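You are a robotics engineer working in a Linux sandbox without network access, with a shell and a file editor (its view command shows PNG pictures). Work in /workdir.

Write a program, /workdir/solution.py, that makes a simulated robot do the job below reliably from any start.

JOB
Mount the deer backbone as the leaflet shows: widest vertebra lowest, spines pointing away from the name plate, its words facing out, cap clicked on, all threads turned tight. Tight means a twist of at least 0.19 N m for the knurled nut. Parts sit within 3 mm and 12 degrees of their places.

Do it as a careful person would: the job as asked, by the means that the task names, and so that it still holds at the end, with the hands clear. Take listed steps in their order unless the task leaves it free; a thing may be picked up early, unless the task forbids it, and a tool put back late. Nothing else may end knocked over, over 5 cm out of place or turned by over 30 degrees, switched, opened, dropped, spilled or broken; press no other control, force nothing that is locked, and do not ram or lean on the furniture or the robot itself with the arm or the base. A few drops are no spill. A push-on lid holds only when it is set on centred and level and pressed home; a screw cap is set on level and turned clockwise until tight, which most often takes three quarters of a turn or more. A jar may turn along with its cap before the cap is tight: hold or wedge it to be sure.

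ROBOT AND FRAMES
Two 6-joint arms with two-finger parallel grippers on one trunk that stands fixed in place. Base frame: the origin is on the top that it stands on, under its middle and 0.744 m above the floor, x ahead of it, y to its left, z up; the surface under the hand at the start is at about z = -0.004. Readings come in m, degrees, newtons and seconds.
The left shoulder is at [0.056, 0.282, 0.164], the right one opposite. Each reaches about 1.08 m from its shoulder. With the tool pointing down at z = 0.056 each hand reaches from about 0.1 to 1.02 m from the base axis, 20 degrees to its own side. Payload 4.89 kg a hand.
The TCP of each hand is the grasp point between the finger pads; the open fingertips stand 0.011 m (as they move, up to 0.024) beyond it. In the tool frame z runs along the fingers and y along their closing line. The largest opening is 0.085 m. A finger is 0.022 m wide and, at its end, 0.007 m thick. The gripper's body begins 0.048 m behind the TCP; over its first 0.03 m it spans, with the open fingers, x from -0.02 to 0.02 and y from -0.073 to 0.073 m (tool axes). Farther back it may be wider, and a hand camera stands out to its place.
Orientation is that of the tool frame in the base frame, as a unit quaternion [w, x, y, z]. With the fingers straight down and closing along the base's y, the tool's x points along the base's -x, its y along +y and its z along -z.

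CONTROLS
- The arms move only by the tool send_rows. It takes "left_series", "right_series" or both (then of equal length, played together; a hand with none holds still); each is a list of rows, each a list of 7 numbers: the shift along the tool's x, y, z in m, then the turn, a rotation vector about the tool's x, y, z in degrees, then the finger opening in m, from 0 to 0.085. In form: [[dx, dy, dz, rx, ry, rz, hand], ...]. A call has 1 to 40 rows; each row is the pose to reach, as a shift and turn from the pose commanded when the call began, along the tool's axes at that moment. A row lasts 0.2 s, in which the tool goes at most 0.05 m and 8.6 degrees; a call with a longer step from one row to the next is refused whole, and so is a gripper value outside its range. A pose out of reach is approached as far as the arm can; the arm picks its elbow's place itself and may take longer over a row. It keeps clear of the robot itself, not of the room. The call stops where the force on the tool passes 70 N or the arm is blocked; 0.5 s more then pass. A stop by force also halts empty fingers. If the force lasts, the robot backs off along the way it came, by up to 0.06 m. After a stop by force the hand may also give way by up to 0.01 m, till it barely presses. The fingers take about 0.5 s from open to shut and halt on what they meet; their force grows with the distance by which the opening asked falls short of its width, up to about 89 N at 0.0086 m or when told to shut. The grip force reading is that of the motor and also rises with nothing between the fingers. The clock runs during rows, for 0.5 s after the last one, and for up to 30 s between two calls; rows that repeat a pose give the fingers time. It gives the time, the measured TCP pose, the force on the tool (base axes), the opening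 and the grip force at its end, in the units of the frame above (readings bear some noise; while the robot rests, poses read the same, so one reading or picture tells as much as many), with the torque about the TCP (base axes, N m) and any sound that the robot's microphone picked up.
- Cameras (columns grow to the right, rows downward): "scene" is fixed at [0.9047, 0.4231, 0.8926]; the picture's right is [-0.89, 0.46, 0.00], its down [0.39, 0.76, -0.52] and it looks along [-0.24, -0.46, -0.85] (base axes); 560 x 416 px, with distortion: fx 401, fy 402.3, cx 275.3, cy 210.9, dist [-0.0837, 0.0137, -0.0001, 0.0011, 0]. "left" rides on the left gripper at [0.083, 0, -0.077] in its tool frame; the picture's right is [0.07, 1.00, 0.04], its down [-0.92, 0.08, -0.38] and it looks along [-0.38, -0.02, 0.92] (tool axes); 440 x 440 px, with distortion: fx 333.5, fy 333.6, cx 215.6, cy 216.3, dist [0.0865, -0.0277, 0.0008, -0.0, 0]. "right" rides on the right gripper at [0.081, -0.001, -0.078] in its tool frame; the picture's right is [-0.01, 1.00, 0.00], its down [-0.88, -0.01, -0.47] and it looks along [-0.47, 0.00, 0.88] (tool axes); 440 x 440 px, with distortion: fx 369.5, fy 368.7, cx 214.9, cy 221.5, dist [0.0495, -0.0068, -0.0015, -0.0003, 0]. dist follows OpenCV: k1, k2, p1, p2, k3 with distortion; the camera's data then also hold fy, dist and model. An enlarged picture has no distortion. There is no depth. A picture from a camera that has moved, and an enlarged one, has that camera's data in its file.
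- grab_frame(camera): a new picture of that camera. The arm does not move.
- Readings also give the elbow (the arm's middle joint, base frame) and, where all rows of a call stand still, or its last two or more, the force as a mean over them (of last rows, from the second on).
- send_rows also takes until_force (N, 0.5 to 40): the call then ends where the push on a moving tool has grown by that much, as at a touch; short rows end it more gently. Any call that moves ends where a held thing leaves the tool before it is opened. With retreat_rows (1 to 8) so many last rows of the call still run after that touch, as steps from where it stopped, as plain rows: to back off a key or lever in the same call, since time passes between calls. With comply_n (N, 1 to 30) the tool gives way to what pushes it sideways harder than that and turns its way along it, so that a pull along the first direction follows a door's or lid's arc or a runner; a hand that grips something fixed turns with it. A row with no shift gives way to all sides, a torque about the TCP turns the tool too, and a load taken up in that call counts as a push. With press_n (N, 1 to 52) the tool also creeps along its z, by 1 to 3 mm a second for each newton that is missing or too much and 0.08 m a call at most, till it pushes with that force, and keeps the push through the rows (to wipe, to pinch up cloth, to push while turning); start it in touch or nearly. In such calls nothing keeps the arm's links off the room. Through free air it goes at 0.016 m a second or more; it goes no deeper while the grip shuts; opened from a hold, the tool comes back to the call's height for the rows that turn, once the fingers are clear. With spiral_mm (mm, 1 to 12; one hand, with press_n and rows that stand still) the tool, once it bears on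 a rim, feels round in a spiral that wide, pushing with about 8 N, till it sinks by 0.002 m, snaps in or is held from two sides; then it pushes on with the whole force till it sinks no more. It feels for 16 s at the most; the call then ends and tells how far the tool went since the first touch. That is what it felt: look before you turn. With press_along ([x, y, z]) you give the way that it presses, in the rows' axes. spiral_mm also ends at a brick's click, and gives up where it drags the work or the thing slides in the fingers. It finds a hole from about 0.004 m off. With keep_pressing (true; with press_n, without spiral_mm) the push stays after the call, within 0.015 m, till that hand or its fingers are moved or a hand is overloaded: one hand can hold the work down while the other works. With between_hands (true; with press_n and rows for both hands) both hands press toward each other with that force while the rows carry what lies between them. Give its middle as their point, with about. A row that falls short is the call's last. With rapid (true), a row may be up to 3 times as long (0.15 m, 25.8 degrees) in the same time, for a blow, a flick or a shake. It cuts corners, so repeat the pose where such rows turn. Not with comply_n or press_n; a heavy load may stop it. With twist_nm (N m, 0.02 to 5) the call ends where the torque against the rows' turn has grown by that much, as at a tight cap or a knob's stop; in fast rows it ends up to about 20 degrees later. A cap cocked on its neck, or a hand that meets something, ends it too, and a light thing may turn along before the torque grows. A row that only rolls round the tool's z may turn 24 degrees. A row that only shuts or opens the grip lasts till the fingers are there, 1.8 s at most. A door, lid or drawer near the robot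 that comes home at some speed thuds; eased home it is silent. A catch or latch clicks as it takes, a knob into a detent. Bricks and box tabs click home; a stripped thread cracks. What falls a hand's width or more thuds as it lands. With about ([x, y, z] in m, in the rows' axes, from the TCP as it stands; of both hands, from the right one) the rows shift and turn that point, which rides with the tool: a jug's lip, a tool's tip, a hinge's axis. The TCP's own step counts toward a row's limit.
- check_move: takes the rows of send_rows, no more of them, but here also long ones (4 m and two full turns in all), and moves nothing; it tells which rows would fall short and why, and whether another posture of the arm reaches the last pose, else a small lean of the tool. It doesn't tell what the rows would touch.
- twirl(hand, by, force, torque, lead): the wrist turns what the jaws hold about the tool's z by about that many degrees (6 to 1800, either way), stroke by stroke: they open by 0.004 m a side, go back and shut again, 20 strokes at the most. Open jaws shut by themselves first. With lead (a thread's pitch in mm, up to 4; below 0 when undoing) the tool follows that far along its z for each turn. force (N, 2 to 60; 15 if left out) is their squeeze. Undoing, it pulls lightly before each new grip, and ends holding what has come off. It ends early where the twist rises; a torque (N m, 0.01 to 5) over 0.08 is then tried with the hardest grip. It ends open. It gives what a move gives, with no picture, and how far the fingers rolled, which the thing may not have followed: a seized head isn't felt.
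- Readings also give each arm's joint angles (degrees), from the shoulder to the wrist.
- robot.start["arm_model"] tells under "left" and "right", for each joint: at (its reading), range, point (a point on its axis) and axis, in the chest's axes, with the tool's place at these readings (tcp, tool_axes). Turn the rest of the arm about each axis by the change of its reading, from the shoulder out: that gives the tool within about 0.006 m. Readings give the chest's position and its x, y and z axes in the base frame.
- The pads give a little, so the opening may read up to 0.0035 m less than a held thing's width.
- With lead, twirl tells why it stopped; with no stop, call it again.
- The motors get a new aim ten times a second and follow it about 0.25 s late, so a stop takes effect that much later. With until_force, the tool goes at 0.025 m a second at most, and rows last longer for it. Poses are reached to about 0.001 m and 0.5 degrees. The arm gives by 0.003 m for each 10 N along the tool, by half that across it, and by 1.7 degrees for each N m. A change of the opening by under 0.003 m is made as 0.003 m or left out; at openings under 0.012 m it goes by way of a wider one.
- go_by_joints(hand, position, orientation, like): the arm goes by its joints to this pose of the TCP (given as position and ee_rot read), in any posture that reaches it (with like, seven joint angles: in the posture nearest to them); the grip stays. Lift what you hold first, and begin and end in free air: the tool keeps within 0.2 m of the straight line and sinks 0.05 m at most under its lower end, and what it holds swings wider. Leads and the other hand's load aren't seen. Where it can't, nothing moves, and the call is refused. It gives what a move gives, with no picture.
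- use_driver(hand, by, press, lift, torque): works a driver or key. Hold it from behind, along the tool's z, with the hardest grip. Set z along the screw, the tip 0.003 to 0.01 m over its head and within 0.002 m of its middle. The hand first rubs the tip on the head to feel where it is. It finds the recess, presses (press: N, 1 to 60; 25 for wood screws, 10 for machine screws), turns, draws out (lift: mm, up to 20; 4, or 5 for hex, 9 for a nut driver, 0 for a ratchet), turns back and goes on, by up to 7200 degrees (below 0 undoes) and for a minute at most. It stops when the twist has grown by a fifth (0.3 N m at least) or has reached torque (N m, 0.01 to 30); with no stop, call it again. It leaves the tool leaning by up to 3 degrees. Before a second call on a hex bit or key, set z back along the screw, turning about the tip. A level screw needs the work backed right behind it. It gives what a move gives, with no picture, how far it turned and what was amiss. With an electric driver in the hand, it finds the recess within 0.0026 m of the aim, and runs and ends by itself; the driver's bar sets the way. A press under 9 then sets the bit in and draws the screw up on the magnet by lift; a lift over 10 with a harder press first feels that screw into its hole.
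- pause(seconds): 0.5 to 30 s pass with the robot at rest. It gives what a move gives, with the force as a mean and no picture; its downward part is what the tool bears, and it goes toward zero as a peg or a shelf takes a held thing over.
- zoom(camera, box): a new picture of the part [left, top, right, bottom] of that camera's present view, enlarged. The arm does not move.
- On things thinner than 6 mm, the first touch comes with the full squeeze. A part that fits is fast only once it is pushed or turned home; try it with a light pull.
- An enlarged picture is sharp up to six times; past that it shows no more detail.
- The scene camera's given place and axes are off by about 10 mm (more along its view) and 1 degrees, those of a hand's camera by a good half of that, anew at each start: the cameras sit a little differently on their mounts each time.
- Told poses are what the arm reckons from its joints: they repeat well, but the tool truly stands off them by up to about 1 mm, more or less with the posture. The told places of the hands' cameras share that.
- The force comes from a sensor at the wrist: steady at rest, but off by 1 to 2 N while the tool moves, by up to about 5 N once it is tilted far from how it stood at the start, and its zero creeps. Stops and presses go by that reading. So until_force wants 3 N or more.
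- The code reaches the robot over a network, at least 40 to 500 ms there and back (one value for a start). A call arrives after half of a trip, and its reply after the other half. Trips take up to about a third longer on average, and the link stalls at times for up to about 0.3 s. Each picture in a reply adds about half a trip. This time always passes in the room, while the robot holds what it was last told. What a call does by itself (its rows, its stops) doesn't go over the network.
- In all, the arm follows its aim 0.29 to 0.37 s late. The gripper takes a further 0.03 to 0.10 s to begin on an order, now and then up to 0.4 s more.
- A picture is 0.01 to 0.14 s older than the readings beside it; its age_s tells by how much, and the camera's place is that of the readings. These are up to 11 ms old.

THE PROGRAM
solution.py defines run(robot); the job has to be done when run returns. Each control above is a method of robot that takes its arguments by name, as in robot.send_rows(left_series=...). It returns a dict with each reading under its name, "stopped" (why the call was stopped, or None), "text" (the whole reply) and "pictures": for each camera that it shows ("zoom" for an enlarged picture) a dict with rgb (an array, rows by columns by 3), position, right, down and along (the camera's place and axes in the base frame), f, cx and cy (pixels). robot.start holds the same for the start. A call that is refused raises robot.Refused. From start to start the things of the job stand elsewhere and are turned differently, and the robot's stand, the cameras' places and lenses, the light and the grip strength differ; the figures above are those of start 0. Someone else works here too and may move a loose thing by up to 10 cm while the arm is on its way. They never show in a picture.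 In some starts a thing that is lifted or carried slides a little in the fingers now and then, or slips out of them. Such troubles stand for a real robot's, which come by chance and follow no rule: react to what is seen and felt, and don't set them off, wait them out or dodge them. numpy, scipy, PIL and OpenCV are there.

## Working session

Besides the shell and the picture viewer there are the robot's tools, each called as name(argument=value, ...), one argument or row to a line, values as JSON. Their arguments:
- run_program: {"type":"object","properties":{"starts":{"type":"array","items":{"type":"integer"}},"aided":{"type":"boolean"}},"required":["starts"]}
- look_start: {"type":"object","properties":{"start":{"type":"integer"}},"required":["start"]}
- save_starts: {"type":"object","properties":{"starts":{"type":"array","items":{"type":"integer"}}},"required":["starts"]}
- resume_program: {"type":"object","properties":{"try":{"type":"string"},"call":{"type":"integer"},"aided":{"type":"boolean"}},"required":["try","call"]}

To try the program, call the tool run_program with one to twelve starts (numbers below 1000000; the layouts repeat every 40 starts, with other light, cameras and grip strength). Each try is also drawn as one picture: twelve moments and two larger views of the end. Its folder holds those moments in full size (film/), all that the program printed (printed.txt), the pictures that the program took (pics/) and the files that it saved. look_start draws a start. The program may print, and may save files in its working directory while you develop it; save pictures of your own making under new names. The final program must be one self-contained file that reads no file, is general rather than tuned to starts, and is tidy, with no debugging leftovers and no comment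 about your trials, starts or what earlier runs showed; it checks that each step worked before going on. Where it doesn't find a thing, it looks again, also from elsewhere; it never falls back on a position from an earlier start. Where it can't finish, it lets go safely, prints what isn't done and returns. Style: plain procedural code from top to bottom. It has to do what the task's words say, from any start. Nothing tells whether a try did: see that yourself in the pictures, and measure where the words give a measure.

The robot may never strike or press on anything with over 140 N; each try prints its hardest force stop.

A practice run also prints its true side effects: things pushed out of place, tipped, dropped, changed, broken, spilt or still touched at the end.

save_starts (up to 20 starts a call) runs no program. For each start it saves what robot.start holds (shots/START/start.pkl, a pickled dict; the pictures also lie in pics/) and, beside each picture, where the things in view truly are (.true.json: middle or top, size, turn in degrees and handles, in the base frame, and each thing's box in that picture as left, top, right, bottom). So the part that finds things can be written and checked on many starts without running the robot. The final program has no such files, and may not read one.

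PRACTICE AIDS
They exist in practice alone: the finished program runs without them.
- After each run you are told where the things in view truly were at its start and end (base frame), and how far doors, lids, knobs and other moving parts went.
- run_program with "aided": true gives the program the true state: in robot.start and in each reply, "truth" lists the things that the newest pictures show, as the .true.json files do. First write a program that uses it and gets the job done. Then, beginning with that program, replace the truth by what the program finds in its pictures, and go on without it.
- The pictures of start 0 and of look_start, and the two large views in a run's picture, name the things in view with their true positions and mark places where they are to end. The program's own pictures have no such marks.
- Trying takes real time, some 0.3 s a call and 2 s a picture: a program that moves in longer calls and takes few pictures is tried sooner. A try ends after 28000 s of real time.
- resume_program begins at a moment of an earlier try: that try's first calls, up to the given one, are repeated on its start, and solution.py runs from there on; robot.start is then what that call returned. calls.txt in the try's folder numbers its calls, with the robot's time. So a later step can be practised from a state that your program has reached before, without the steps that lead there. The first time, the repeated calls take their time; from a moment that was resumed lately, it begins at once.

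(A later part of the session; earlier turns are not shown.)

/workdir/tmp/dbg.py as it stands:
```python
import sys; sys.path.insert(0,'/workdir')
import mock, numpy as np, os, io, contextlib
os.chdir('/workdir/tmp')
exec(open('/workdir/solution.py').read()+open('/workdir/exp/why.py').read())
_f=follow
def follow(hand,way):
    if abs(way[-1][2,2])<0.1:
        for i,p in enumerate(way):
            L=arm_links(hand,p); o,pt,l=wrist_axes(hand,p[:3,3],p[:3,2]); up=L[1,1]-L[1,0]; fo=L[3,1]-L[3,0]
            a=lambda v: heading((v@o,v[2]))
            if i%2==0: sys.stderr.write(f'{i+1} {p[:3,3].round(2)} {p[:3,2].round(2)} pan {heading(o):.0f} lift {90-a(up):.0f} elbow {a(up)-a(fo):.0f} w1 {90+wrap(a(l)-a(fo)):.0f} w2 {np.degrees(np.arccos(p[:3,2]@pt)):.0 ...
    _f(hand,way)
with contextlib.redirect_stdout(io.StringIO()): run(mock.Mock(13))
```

run_program(
  starts=[41,45,46,48,49,50,51,52,54,55,56,59],
  aided=true,
)

```text
start 41: the program ran to its end; ended at 412 s after 140 calls; force stops 0; side effects: bone leaflet is still touched; picture: runs/017_start41/film.png
truly, at the start (base frame, m): slate specimen stand middle [0.334, -0.078, 0.125], turned 73.0 degrees; loin vertebra middle [0.614, -0.31, 0.014], turned 79.0 degrees; cork disc middle [0.385, 0.223, 0.01], turned 144.0 degrees; loin vertebra middle [0.65, -0.108, 0.014], turned 11.0 degrees; cork disc middle [0.352, 0.276, 0.01], turned -67.0 degrees; loin vertebra middle [0.398, -0.226, 0.013], turned -149.0 degrees; cork disc middle [0.311, 0.327, 0.01], turned -39.0 degrees; loin vertebra middle [0.56, -0.153, 0.013], turned -75.0 degrees; cork disc middle [0.327, 0.182, 0.01], turned -41.0 degrees; loin vertebra middle [0.718, -0.236, 0.012], turned 21.0 degrees; cork disc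 middle [0.293, 0.237, 0.01], turned -52.0 degrees; loin vertebra middle [0.57, 0.025, 0.012], turned -74.0 degrees; name plate middle [0.439, 0.164, 0.015], turned -63.0 degrees; knurled nut middle [0.35, 0.371, 0.0], turned -18.0 degrees; acorn cap middle [0.256, 0.322, 0.007], turned -69.0 degrees; backbone project board middle [0.416, -0.022, -0.001], turned 124.0 degrees
truly, at the end (base frame, m): slate specimen stand middle [0.334, -0.078, 0.125], turned 73.0 degrees; loin vertebra middle [0.614, -0.31, 0.014], turned 79.0 degrees; cork disc middle [0.385, 0.223, 0.01], turned 144.0 degrees; loin vertebra middle [0.65, -0.108, 0.014], turned 11.0 degrees; cork disc middle [0.352, 0.276, 0.01], turned -67.0 degrees; loin vertebra middle [0.398, -0.226, 0.013], turned -149.0 degrees; cork disc middle [0.311, 0.327, 0.01], turned -39.0 degrees; loin vertebra middle [0.56, -0.153, 0.013], turned -75.0 degrees; cork disc middle [0.327, 0.182, 0.01], turned -41.0 degrees; loin vertebra middle [0.718, -0.236, 0.012], turned 21.0 degrees; cork disc middle [0.293, 0.237, 0.01], turned -52.0 degrees; loin vertebra middle [0.57, 0.025, 0.012], turned -74.0 degrees; name plate middle [0.439, 0.164, 0.015], turned -63.0 degrees; knurled nut middle [0.35, 0.371, 0.0], turned -18.0 degrees; acorn cap middle [0.256, 0.322, 0.007], turned -69.0 degrees; backbone leaflet middle [0.179, -0.225, 0.125], turned 123.0 degrees
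Giving up: not found: cap
t 397.1 calls 140 views 114 cpu 176

start 45: the program ran to its end; ended at 481 s after 189 calls; force stops 0; side effects: the hand isn't clear of bone sign; picture: runs/017_start45/film.png
truly, at the start (base frame, m): slate specimen stand middle [0.532, -0.033, 0.12], turned -91.0 degrees; loin vertebra middle [0.428, -0.458, 0.015], turned -73.0 degrees; cork disc middle [0.626, 0.075, 0.011], turned -93.0 degrees; loin vertebra middle [0.55, -0.315, 0.014], turned -9.0 degrees; cork disc middle [0.637, 0.135, 0.011], turned 62.0 degrees; loin vertebra middle [0.513, -0.491, 0.014], turned 88.0 degrees; cork disc middle [0.648, 0.196, 0.011], turned -80.0 degrees; loin vertebra middle [0.441, -0.251, 0.014], turned 46.0 degrees; cork disc middle [0.559, 0.089, 0.011], turned -80.0 degrees; loin vertebra middle [0.385, -0.082, 0.013], turned -167.0 degrees; cork disc middle [0.572, 0.143, 0.011], turned -125.0 degrees; loin vertebra middle [0.347, -0.171, 0.013], turned -110.0 degrees; name plate middle [0.606, -0.018, 0.017], turned -101.0 degrees; knurled nut middle [0.484, 0.099, 0.007], turned 56.0 degrees; acorn cap middle [0.618, 0.296, -0.001], turned 99.0 degrees; backbone project board middle [0.483, -0.112, 0.001], turned 79.0 degrees
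truly, at the end (base frame, m): slate specimen stand middle [0.532, -0.033, 0.12], turned -91.0 degrees; loin vertebra middle [0.428, -0.458, 0.015], turned -73.0 degrees; cork disc middle [0.626, 0.075, 0.011], turned -93.0 degrees; loin vertebra middle [0.55, -0.315, 0.014], turned -9.0 degrees; cork disc middle [0.637, 0.135, 0.011], turned 62.0 degrees; loin vertebra middle [0.513, -0.491, 0.014], turned 88.0 degrees; cork disc middle [0.648, 0.196, 0.011], turned -80.0 degrees; loin vertebra middle [0.441, -0.251, 0.014], turned 46.0 degrees; cork disc middle [0.559, 0.089, 0.011], turned -80.0 degrees; loin vertebra middle [0.385, -0.082, 0.013], turned -167.0 degrees; cork disc middle [0.572, 0.143, 0.011], turned -125.0 degrees; loin vertebra middle [0.347, -0.171, 0.013], turned -110.0 degrees; name plate middle [0.492, -0.033, 0.037], turned -91.0 degrees; knurled nut middle [0.45, 0.139, 0.007], turned 50.0 degrees; acorn cap middle [0.466, 0.217, 0.008], turned 120.0 degrees; backbone project board middle [0.483, -0.112, 0.001], turned 79.0 degrees
Trying again: TEST picked nut
Trying again: TEST picked cap
t 480.7 calls 189 views 102 cpu 154

start 46: the program ran to its end; ended at 333 s after 131 calls; force stops 0; side effects: none; picture: runs/017_start46/film.png
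truly, at the start (base frame, m): slate specimen stand middle [0.398, -0.088, 0.136], turned -73.0 degrees; loin vertebra middle [0.611, -0.303, 0.023], turned -69.0 degrees; cork disc middle [0.343, 0.177, 0.019], turned -66.0 degrees; loin vertebra middle [0.631, -0.127, 0.023], turned 113.0 degrees; cork disc middle [0.302, 0.234, 0.019], turned 130.0 degrees; loin vertebra middle [0.519, -0.163, 0.022], turned 40.0 degrees; cork disc middle [0.265, 0.279, 0.019], turned -41.0 degrees; loin vertebra middle [0.46, -0.304, 0.022], turned 47.0 degrees; cork disc middle [0.29, 0.134, 0.019], turned 107.0 degrees; loin vertebra middle [0.718, -0.261, 0.021], turned 19.0 degrees; cork disc middle [0.246, 0.186, 0.019], turned 147.0 degrees; loin vertebra middle [0.49, 0.077, 0.021], turned -64.0 degrees; name plate middle [0.407, 0.104, 0.025], turned -51.0 degrees; knurled nut middle [0.246, 0.001, 0.016], turned -106.0 degrees; acorn cap middle [0.184, 0.229, 0.016], turned -162.0 degrees; backbone leaflet middle [0.159, -0.239, 0.132], turned 134.0 degrees
truly, at the end (base frame, m): slate specimen stand middle [0.398, -0.088, 0.136], turned -73.0 degrees; loin vertebra middle [0.611, -0.303, 0.023], turned -69.0 degrees; cork disc middle [0.343, 0.177, 0.019], turned -66.0 degrees; loin vertebra middle [0.631, -0.127, 0.023], turned 113.0 degrees; cork disc middle [0.302, 0.234, 0.019], turned 130.0 degrees; loin vertebra middle [0.52, -0.163, 0.022], turned 40.0 degrees; cork disc middle [0.265, 0.279, 0.019], turned -41.0 degrees; loin vertebra middle [0.46, -0.304, 0.022], turned 47.0 degrees; cork disc middle [0.29, 0.134, 0.019], turned 107.0 degrees; loin vertebra middle [0.718, -0.261, 0.021], turned 19.0 degrees; cork disc middle [0.246, 0.186, 0.019],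 turned 147.0 degrees; loin vertebra middle [0.49, 0.077, 0.021], turned -64.0 degrees; name plate middle [0.358, -0.101, 0.047], turned -73.0 degrees; knurled nut middle [0.213, 0.043, 0.016], turned -112.0 degrees; acorn cap middle [0.26, 0.237, 0.016], turned -153.0 degrees; backbone project board middle [0.401, -0.062, 0.009], turned 129.0 degrees
Trying again: TEST picked nut
Trying again: TEST picked cap
t 332.7 calls 131 views 70 cpu 129

start 48: the program ran to its end; ended at 840 s after 446 calls; force stops 0; side effects: the hand isn't clear of bone sign; picture: runs/017_start48/film.png
truly, at the start (base frame, m): slate specimen stand middle [0.279, 0.072, 0.124], turned 60.0 degrees; loin vertebra middle [0.586, -0.303, 0.019], turned -47.0 degrees; cork disc middle [0.442, 0.172, 0.015], turned 101.0 degrees; loin vertebra middle [0.656, -0.122, 0.019], turned 17.0 degrees; cork disc middle [0.41, 0.224, 0.015], turned -59.0 degrees; loin vertebra middle [0.541, -0.141, 0.018], turned 10.0 degrees; cork disc middle [0.378, 0.275, 0.015], turned -26.0 degrees; loin vertebra middle [0.73, -0.306, 0.018], turned 130.0 degrees; cork disc middle [0.384, 0.139, 0.015], turned -45.0 degrees; loin vertebra middle [0.405, -0.143, 0.017], turned -34.0 degrees; cork disc middle [0.349, 0.188, 0.015], turned -59.0 degrees; loin vertebra middle [0.449, -0.261, 0.017], turned -78.0 degrees; name plate middle [0.476, 0.074, 0.02], turned -48.0 degrees; knurled nut middle [0.418, 0.322, 0.003], turned -97.0 degrees; acorn cap middle [0.24, 0.212, 0.012], turned 68.0 degrees; backbone project board middle [0.467, -0.056, 0.005], turned 123.0 degrees
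truly, at the end (base frame, m): slate specimen stand middle [0.279, 0.072, 0.124], turned 60.0 degrees; loin vertebra middle [0.586, -0.303, 0.019], turned -47.0 degrees; cork disc middle [0.442, 0.172, 0.015], turned 101.0 degrees; loin vertebra middle [0.656, -0.123, 0.019], turned 17.0 degrees; cork disc middle [0.41, 0.224, 0.015], turned -59.0 degrees; loin vertebra middle [0.541, -0.141, 0.018], turned 10.0 degrees; cork disc middle [0.378, 0.275, 0.015], turned -26.0 degrees; loin vertebra middle [0.73, -0.306, 0.018], turned 130.0 degrees; cork disc middle [0.384, 0.139, 0.015], turned -45.0 degrees; loin vertebra middle [0.405, -0.143, 0.017], turned -34.0 degrees; cork disc middle [0.349, 0.188, 0.015], turned -59.0 degrees; loin vertebra middle [0.449, -0.261, 0.017], turned -78.0 degrees; name plate middle [0.314, 0.053, 0.041], turned 61.0 degrees; knurled nut middle [0.328, 0.235, 0.012], turned -94.0 degrees; acorn cap middle [0.294, 0.215, 0.012], turned 61.0 degrees; backbone project board middle [0.467, -0.056, 0.005], turned 123.0 degrees
Trying again: there is no room for the fingers round the nut
Trying again: TEST picked nut
Trying again: TEST picked cap
Trying again: the name plate is not where it was
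Trying again: the name plate would not go on
t 839.7 calls 446 views 271 cpu 262

start 49: the program ran to its end; ended at 359 s after 123 calls; force stops 0; side effects: the hand isn't clear of bone stand; picture: runs/017_start49/film.png
truly, at the start (base frame, m): slate specimen stand middle [0.438, 0.088, 0.13], turned -122.0 degrees; loin vertebra middle [0.679, -0.147, 0.018], turned -176.0 degrees; cork disc middle [0.617, 0.27, 0.014], turned -82.0 degrees; loin vertebra middle [0.589, -0.314, 0.018], turned 21.0 degrees; cork disc middle [0.605, 0.331, 0.014], turned 95.0 degrees; loin vertebra middle [0.686, -0.348, 0.017], turned 101.0 degrees; cork disc middle [0.599, 0.394, 0.014], turned -78.0 degrees; loin vertebra middle [0.517, -0.087, 0.017], turned -61.0 degrees; cork disc middle [0.545, 0.263, 0.014], turned -100.0 degrees; loin vertebra middle [0.432, -0.244, 0.016], turned 8.0 degrees; cork disc middle [0.537, 0.322, 0.014], turned -91.0 degrees; loin vertebra middle [0.648, -0.008, 0.016], turned 45.0 degrees; name plate middle [0.611, 0.154, 0.019], turned -71.0 degrees; knurled nut middle [0.679, 0.171, 0.004], turned -71.0 degrees; acorn cap middle [0.515, 0.446, 0.011], turned 18.0 degrees; backbone project board middle [0.53, 0.036, 0.003], turned 96.0 degrees
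truly, at the end (base frame, m): slate specimen stand middle [0.438, 0.088, 0.13], turned -122.0 degrees; loin vertebra middle [0.679, -0.147, 0.018], turned -176.0 degrees; cork disc middle [0.617, 0.27, 0.014], turned -82.0 degrees; loin vertebra middle [0.589, -0.314, 0.018], turned 21.0 degrees; cork disc middle [0.605, 0.331, 0.014], turned 95.0 degrees; loin vertebra middle [0.686, -0.348, 0.017], turned 101.0 degrees; cork disc middle [0.599, 0.394, 0.014], turned -78.0 degrees; loin vertebra middle [0.517, -0.087, 0.017], turned -61.0 degrees; cork disc middle [0.545, 0.263, 0.014], turned -100.0 degrees; loin vertebra middle [0.432, -0.244, 0.016], turned 8.0 degrees; cork disc middle [0.537, 0.322, 0.014], turned -91.0 degrees; loin vertebra middle [0.648, -0.008, 0.016], turned 45.0 degrees; name plate middle [0.403, 0.111, 0.042], turned -123.0 degrees; knurled nut middle [0.512, 0.195, 0.01], turned -75.0 degrees; acorn cap middle [0.575, 0.361, 0.011], turned -3.0 degrees; backbone project board middle [0.53, 0.036, 0.003], turned 96.0 degrees
Trying again: TEST picked nut
Trying again: TEST picked cap
t 358.0 calls 123 views 69 cpu 125

start 50: the program ran to its end; ended at 444 s after 179 calls; force stops 0; side effects: none; picture: runs/017_start50/film.png
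truly, at the start (base frame, m): slate specimen stand middle [0.566, -0.116, 0.128], turned 13.0 degrees; loin vertebra middle [0.607, -0.497, 0.019], turned 12.0 degrees; cork disc middle [0.602, 0.11, 0.015], turned 90.0 degrees; loin vertebra middle [0.676, -0.281, 0.018], turned -157.0 degrees; cork disc middle [0.593, 0.177, 0.015], turned -81.0 degrees; loin vertebra middle [0.514, -0.271, 0.018], turned 109.0 degrees; cork disc middle [0.584, 0.24, 0.015], turned -100.0 degrees; loin vertebra middle [0.414, -0.293, 0.017], turned 19.0 degrees; cork disc middle [0.532, 0.105, 0.015], turned -51.0 degrees; loin vertebra middle [0.665, -0.386, 0.017], turned -71.0 degrees; cork disc middle [0.527, 0.167, 0.015], turned 105.0 degrees; loin vertebra middle [0.672, -0.196, 0.016], turned 175.0 degrees; name plate middle [0.633, 0.02, 0.02], turned -71.0 degrees; knurled nut middle [0.41, -0.002, 0.011], turned -132.0 degrees; acorn cap middle [0.553, 0.193, 0.011], turned 88.0 degrees; backbone project board middle [0.527, -0.119, 0.004], turned 98.0 degrees
truly, at the end (base frame, m): slate specimen stand middle [0.566, -0.116, 0.128], turned 13.0 degrees; loin vertebra middle [0.607, -0.497, 0.019], turned 12.0 degrees; cork disc middle [0.602, 0.11, 0.015], turned 90.0 degrees; loin vertebra middle [0.676, -0.281, 0.018], turned -157.0 degrees; cork disc middle [0.593, 0.177, 0.015], turned -81.0 degrees; loin vertebra middle [0.514, -0.271, 0.018], turned 109.0 degrees; cork disc middle [0.584, 0.24, 0.015], turned -100.0 degrees; loin vertebra middle [0.414, -0.293, 0.017], turned 19.0 degrees; cork disc middle [0.532, 0.105, 0.015], turned -51.0 degrees; loin vertebra middle [0.665, -0.386, 0.017], turned -71.0 degrees; cork disc middle [0.527, 0.167, 0.015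], turned 105.0 degrees; loin vertebra middle [0.672, -0.196, 0.016], turned 175.0 degrees; name plate middle [0.633, 0.02, 0.02], turned -71.0 degrees; knurled nut middle [0.41, -0.002, 0.011], turned -132.0 degrees; acorn cap middle [0.553, 0.193, 0.011], turned 88.0 degrees; backbone leaflet middle [0.202, -0.1, 0.128], turned 102.0 degrees
Giving up: not found: cap
t 428.1 calls 179 views 144 cpu 187

start 51: the simulator could not run this start; take another

start 52: the program ran to its end; ended at 640 s after 251 calls; force stops 0; side effects: the hand isn't clear of bone sign; picture: runs/017_start52/film.png
truly, at the start (base frame, m): slate specimen stand middle [0.381, -0.059, 0.124], turned 145.0 degrees; loin vertebra middle [0.631, -0.093, 0.016], turned -161.0 degrees; cork disc middle [0.329, 0.164, 0.013], turned -44.0 degrees; loin vertebra middle [0.625, -0.243, 0.016], turned 13.0 degrees; cork disc middle [0.288, 0.205, 0.013], turned 147.0 degrees; loin vertebra middle [0.562, -0.177, 0.015], turned 37.0 degrees; cork disc middle [0.239, 0.245, 0.013], turned 134.0 degrees; loin vertebra middle [0.501, -0.305, 0.015], turned 59.0 degrees; cork disc middle [0.288, 0.115, 0.013], turned 129.0 degrees; loin vertebra middle [0.808, -0.228, 0.014], turned -170.0 degrees; cork disc middle [0.24, 0.152, 0.013], turned 130.0 degrees; loin vertebra middle [0.489, 0.032, 0.014], turned 140.0 degrees; name plate middle [0.403, 0.1, 0.018], turned -41.0 degrees; knurled nut middle [0.286, 0.026, 0.009], turned -91.0 degrees; acorn cap middle [0.085, 0.21, 0.001], turned 27.0 degrees; backbone leaflet middle [0.241, -0.293, 0.126], turned 133.0 degrees
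truly, at the end (base frame, m): slate specimen stand middle [0.381, -0.059, 0.124], turned 145.0 degrees; loin vertebra middle [0.631, -0.093, 0.016], turned -161.0 degrees; cork disc middle [0.329, 0.164, 0.013], turned -44.0 degrees; loin vertebra middle [0.625, -0.243, 0.016], turned 13.0 degrees; cork disc middle [0.288, 0.205, 0.013], turned 147.0 degrees; loin vertebra middle [0.562, -0.177, 0.015], turned 37.0 degrees; cork disc middle [0.239, 0.245, 0.013], turned 134.0 degrees; loin vertebra middle [0.501, -0.305, 0.015], turned 59.0 degrees; loin vertebra middle [0.808, -0.228, 0.014], turned -170.0 degrees; cork disc middle [0.24, 0.152, 0.013], turned 130.0 degrees; loin vertebra middle [0.489, 0.032, 0.014], turned 140.0 degrees; name plate middle [0.404, -0.025, 0.039], turned 145.0 degrees; knurled nut middle [0.303, 0.045, 0.009], turned -100.0 degrees; backbone project board middle [0.423, -0.057, 0.002], turned 139.0 degrees; backbone leaflet middle [0.241, -0.293, 0.126], turned 133.0 degrees
Trying again: the nut did not come along
Trying again: TEST picked nut
Trying again: TEST picked cap
Trying again: the name plate did not come along
t 639.5 calls 251 views 127 cpu 141

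start 54: the program ran to its end; ended at 362 s after 123 calls; force stops 0; side effects: the hand isn't clear of bone sign; picture: runs/017_start54/film.png
truly, at the start (base frame, m): slate specimen stand middle [0.263, -0.025, 0.121], turned -75.0 degrees; loin vertebra middle [0.628, -0.128, 0.014], turned -170.0 degrees; cork disc middle [0.355, 0.202, 0.01], turned 114.0 degrees; loin vertebra middle [0.63, -0.272, 0.013], turned -59.0 degrees; cork disc middle [0.312, 0.249, 0.01], turned -64.0 degrees; loin vertebra middle [0.719, -0.167, 0.013], turned 37.0 degrees; cork disc middle [0.272, 0.297, 0.01], turned 135.0 degrees; loin vertebra middle [0.438, -0.205, 0.012], turned -82.0 degrees; cork disc middle [0.301, 0.157, 0.01], turned -67.0 degrees; loin vertebra middle [0.49, -0.325, 0.012], turned -75.0 degrees; cork disc middle [0.264, 0.206, 0.01], turned 116.0 degrees; loin vertebra middle [0.519, -0.021, 0.011], turned -77.0 degrees; name plate middle [0.421, 0.156, 0.015], turned -34.0 degrees; knurled nut middle [0.4, 0.016, 0.006], turned 113.0 degrees; acorn cap middle [0.217, 0.169, 0.006], turned -158.0 degrees; backbone leaflet middle [0.148, -0.229, 0.123], turned 130.0 degrees
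truly, at the end (base frame, m): slate specimen stand middle [0.263, -0.025, 0.121], turned -75.0 degrees; loin vertebra middle [0.628, -0.128, 0.014], turned -170.0 degrees; cork disc middle [0.355, 0.202, 0.01], turned 114.0 degrees; loin vertebra middle [0.63, -0.272, 0.013], turned -59.0 degrees; cork disc middle [0.312, 0.249, 0.01], turned -64.0 degrees; loin vertebra middle [0.719, -0.167, 0.013], turned 37.0 degrees; cork disc middle [0.272, 0.297, 0.01], turned 135.0 degrees; loin vertebra middle [0.438, -0.205, 0.012], turned -82.0 degrees; cork disc middle [0.301, 0.157, 0.01], turned -67.0 degrees; loin vertebra middle [0.49, -0.325, 0.012], turned -75.0 degrees; cork disc middle [0.264, 0.206, 0.01], turned 116.0 degrees; loin vertebra middle [0.519, -0.021, 0.011], turned -77.0 degrees; name plate middle [0.224, -0.036, 0.036], turned -74.0 degrees; knurled nut middle [0.407, -0.016, 0.006], turned 109.0 degrees; acorn cap middle [0.164, 0.146, 0.006], turned -150.0 degrees; backbone leaflet middle [0.15, -0.228, 0.123], turned 130.0 degrees
Trying again: TEST picked nut
Trying again: TEST picked cap
t 361.0 calls 123 views 63 cpu 121

start 55: the program ran to its end; ended at 457 s after 192 calls; force stops 0; side effects: the hand isn't clear of bone sign; picture: runs/017_start55/film.png
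truly, at the start (base frame, m): slate specimen stand middle [0.433, -0.049, 0.131], turned 80.0 degrees; loin vertebra middle [0.515, -0.481, 0.022], turned 36.0 degrees; cork disc middle [0.639, 0.117, 0.018], turned 88.0 degrees; loin vertebra middle [0.657, -0.024, 0.021], turned 125.0 degrees; cork disc middle [0.642, 0.178, 0.018], turned 75.0 degrees; loin vertebra middle [0.658, -0.397, 0.021], turned 18.0 degrees; cork disc middle [0.644, 0.241, 0.018], turned 86.0 degrees; loin vertebra middle [0.489, -0.253, 0.02], turned 81.0 degrees; cork disc middle [0.572, 0.119, 0.018], turned 88.0 degrees; loin vertebra middle [0.636, -0.291, 0.02], turned -105.0 degrees; cork disc middle [0.575, 0.178, 0.018], turned 95.0 degrees; loin vertebra middle [0.598, -0.054, 0.019], turned -158.0 degrees; name plate middle [0.621, 0.026, 0.023], turned -88.0 degrees; knurled nut middle [0.519, 0.155, 0.014], turned -164.0 degrees; acorn cap middle [0.559, 0.299, 0.014], turned -41.0 degrees; backbone project board middle [0.527, -0.098, 0.007], turned 88.0 degrees
truly, at the end (base frame, m): slate specimen stand middle [0.433, -0.049, 0.131], turned 80.0 degrees; loin vertebra middle [0.515, -0.481, 0.022], turned 36.0 degrees; cork disc middle [0.639, 0.117, 0.018], turned 88.0 degrees; loin vertebra middle [0.657, -0.024, 0.021], turned 125.0 degrees; cork disc middle [0.642, 0.178, 0.018], turned 75.0 degrees; loin vertebra middle [0.658, -0.397, 0.021], turned 18.0 degrees; cork disc middle [0.644, 0.241, 0.018], turned 86.0 degrees; loin vertebra middle [0.489, -0.253, 0.02], turned 81.0 degrees; cork disc middle [0.572, 0.119, 0.018], turned 88.0 degrees; loin vertebra middle [0.636, -0.291, 0.02], turned -105.0 degrees; cork disc middle [0.575, 0.178, 0.018],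 turned 95.0 degrees; loin vertebra middle [0.598, -0.054, 0.019], turned -158.0 degrees; name plate middle [0.474, -0.056, 0.045], turned 80.0 degrees; knurled nut middle [0.453, 0.143, 0.014], turned -168.0 degrees; acorn cap middle [0.577, 0.219, 0.014], turned -34.0 degrees; backbone project board middle [0.527, -0.098, 0.007], turned 88.0 degrees
Trying again: TEST picked nut
Trying again: TEST picked cap
Trying again: the name plate is not where it was
t 456.7 calls 192 views 121 cpu 177

start 56: the simulator could not run this start; take another

start 59: the program ran to its end; ended at 347 s after 145 calls; force stops 0; side effects: the hand isn't clear of bone sign; picture: runs/017_start59/film.png
truly, at the start (base frame, m): slate specimen stand middle [0.511, -0.084, 0.124], turned 82.0 degrees; loin vertebra middle [0.54, -0.488, 0.015], turned 95.0 degrees; cork disc middle [0.584, 0.13, 0.011], turned 96.0 degrees; loin vertebra middle [0.656, -0.225, 0.014], turned 137.0 degrees; cork disc middle [0.577, 0.193, 0.011], turned 96.0 degrees; loin vertebra middle [0.502, -0.275, 0.014], turned 97.0 degrees; cork disc middle [0.571, 0.251, 0.011], turned 89.0 degrees; loin vertebra middle [0.642, -0.409, 0.014], turned -39.0 degrees; cork disc middle [0.516, 0.123, 0.011], turned 96.0 degrees; loin vertebra middle [0.388, -0.038, 0.013], turned -76.0 degrees; cork disc middle [0.51, 0.186, 0.011], turned 96.0 degrees; loin vertebra middle [0.602, -0.107, 0.013], turned 103.0 degrees; name plate middle [0.611, 0.053, 0.016], turned -70.0 degrees; knurled nut middle [0.4, -0.258, 0.007], turned -6.0 degrees; acorn cap middle [0.511, 0.291, 0.008], turned -152.0 degrees; backbone project board middle [0.5, -0.097, 0.0], turned 96.0 degrees
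truly, at the end (base frame, m): slate specimen stand middle [0.511, -0.084, 0.124], turned 82.0 degrees; loin vertebra middle [0.54, -0.488, 0.015], turned 95.0 degrees; cork disc middle [0.584, 0.13, 0.011], turned 96.0 degrees; loin vertebra middle [0.656, -0.225, 0.014], turned 137.0 degrees; cork disc middle [0.577, 0.193, 0.011], turned 96.0 degrees; loin vertebra middle [0.502, -0.275, 0.014], turned 97.0 degrees; cork disc middle [0.571, 0.251, 0.011], turned 89.0 degrees; loin vertebra middle [0.642, -0.409, 0.014], turned -39.0 degrees; cork disc middle [0.516, 0.123, 0.011], turned 96.0 degrees; loin vertebra middle [0.388, -0.038, 0.013], turned -76.0 degrees; cork disc middle [0.51, 0.186, 0.011], turned 96.0 degrees; loin vertebra middle [0.602, -0.107, 0.013], turned 103.0 degrees; name plate middle [0.552, -0.09, 0.038], turned 82.0 degrees; knurled nut middle [0.436, -0.241, 0.007], turned -5.0 degrees; acorn cap middle [0.504, 0.249, 0.008], turned -153.0 degrees; backbone project board middle [0.5, -0.097, 0.0], turned 96.0 degrees
Trying again: TEST picked nut
Trying again: TEST picked cap
t 347.0 calls 145 views 77 cpu 126
```

```bash
cd /workdir && ls && wc -l src/*.py && cat build.sh && ls runs 2>/dev/null | tail -30
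```

```text
__pycache__
all.sh
build.sh
dev.py
ds.py
ed.py
exp
lv.py
mock.py
mont.py
old
opt.py
pics
res.py
runs
shots
sim.py
solution.py
src
start0
tmp
  103 src/a_base.py
  190 src/b_things.py
  341 src/c_arm.py
   67 src/d_look.py
  175 src/e_fit.py
  183 src/f_find.py
  220 src/g_survey.py
  165 src/h_plan.py
   94 src/i_leaflet.py
  382 src/j_work.py
 1920 total
#!/bin/bash
# build.sh            -> clean solution;  build.sh dbg [exp.py] -> with the development log
cd /workdir; if [ "$1" = dbg ]; then cat src/*.py $2 exp/dbg.py > solution.py; else cat src/*.py > solution.py; fi; python -m py_compile solution.py && wc -l solution.py
011_start12
011_start13
011_start18
011_start3
011_start4
011_start5
011_start7
011_start8
012_start13
013_start0
014_start12
015_start12
016_start0
016_start13
016_start2
016_start3
016_start4
016_start7
017_start41
017_start45
017_start46
017_start48
017_start49
017_start50
017_start51
017_start52
017_start54
017_start55
017_start56
017_start59
```

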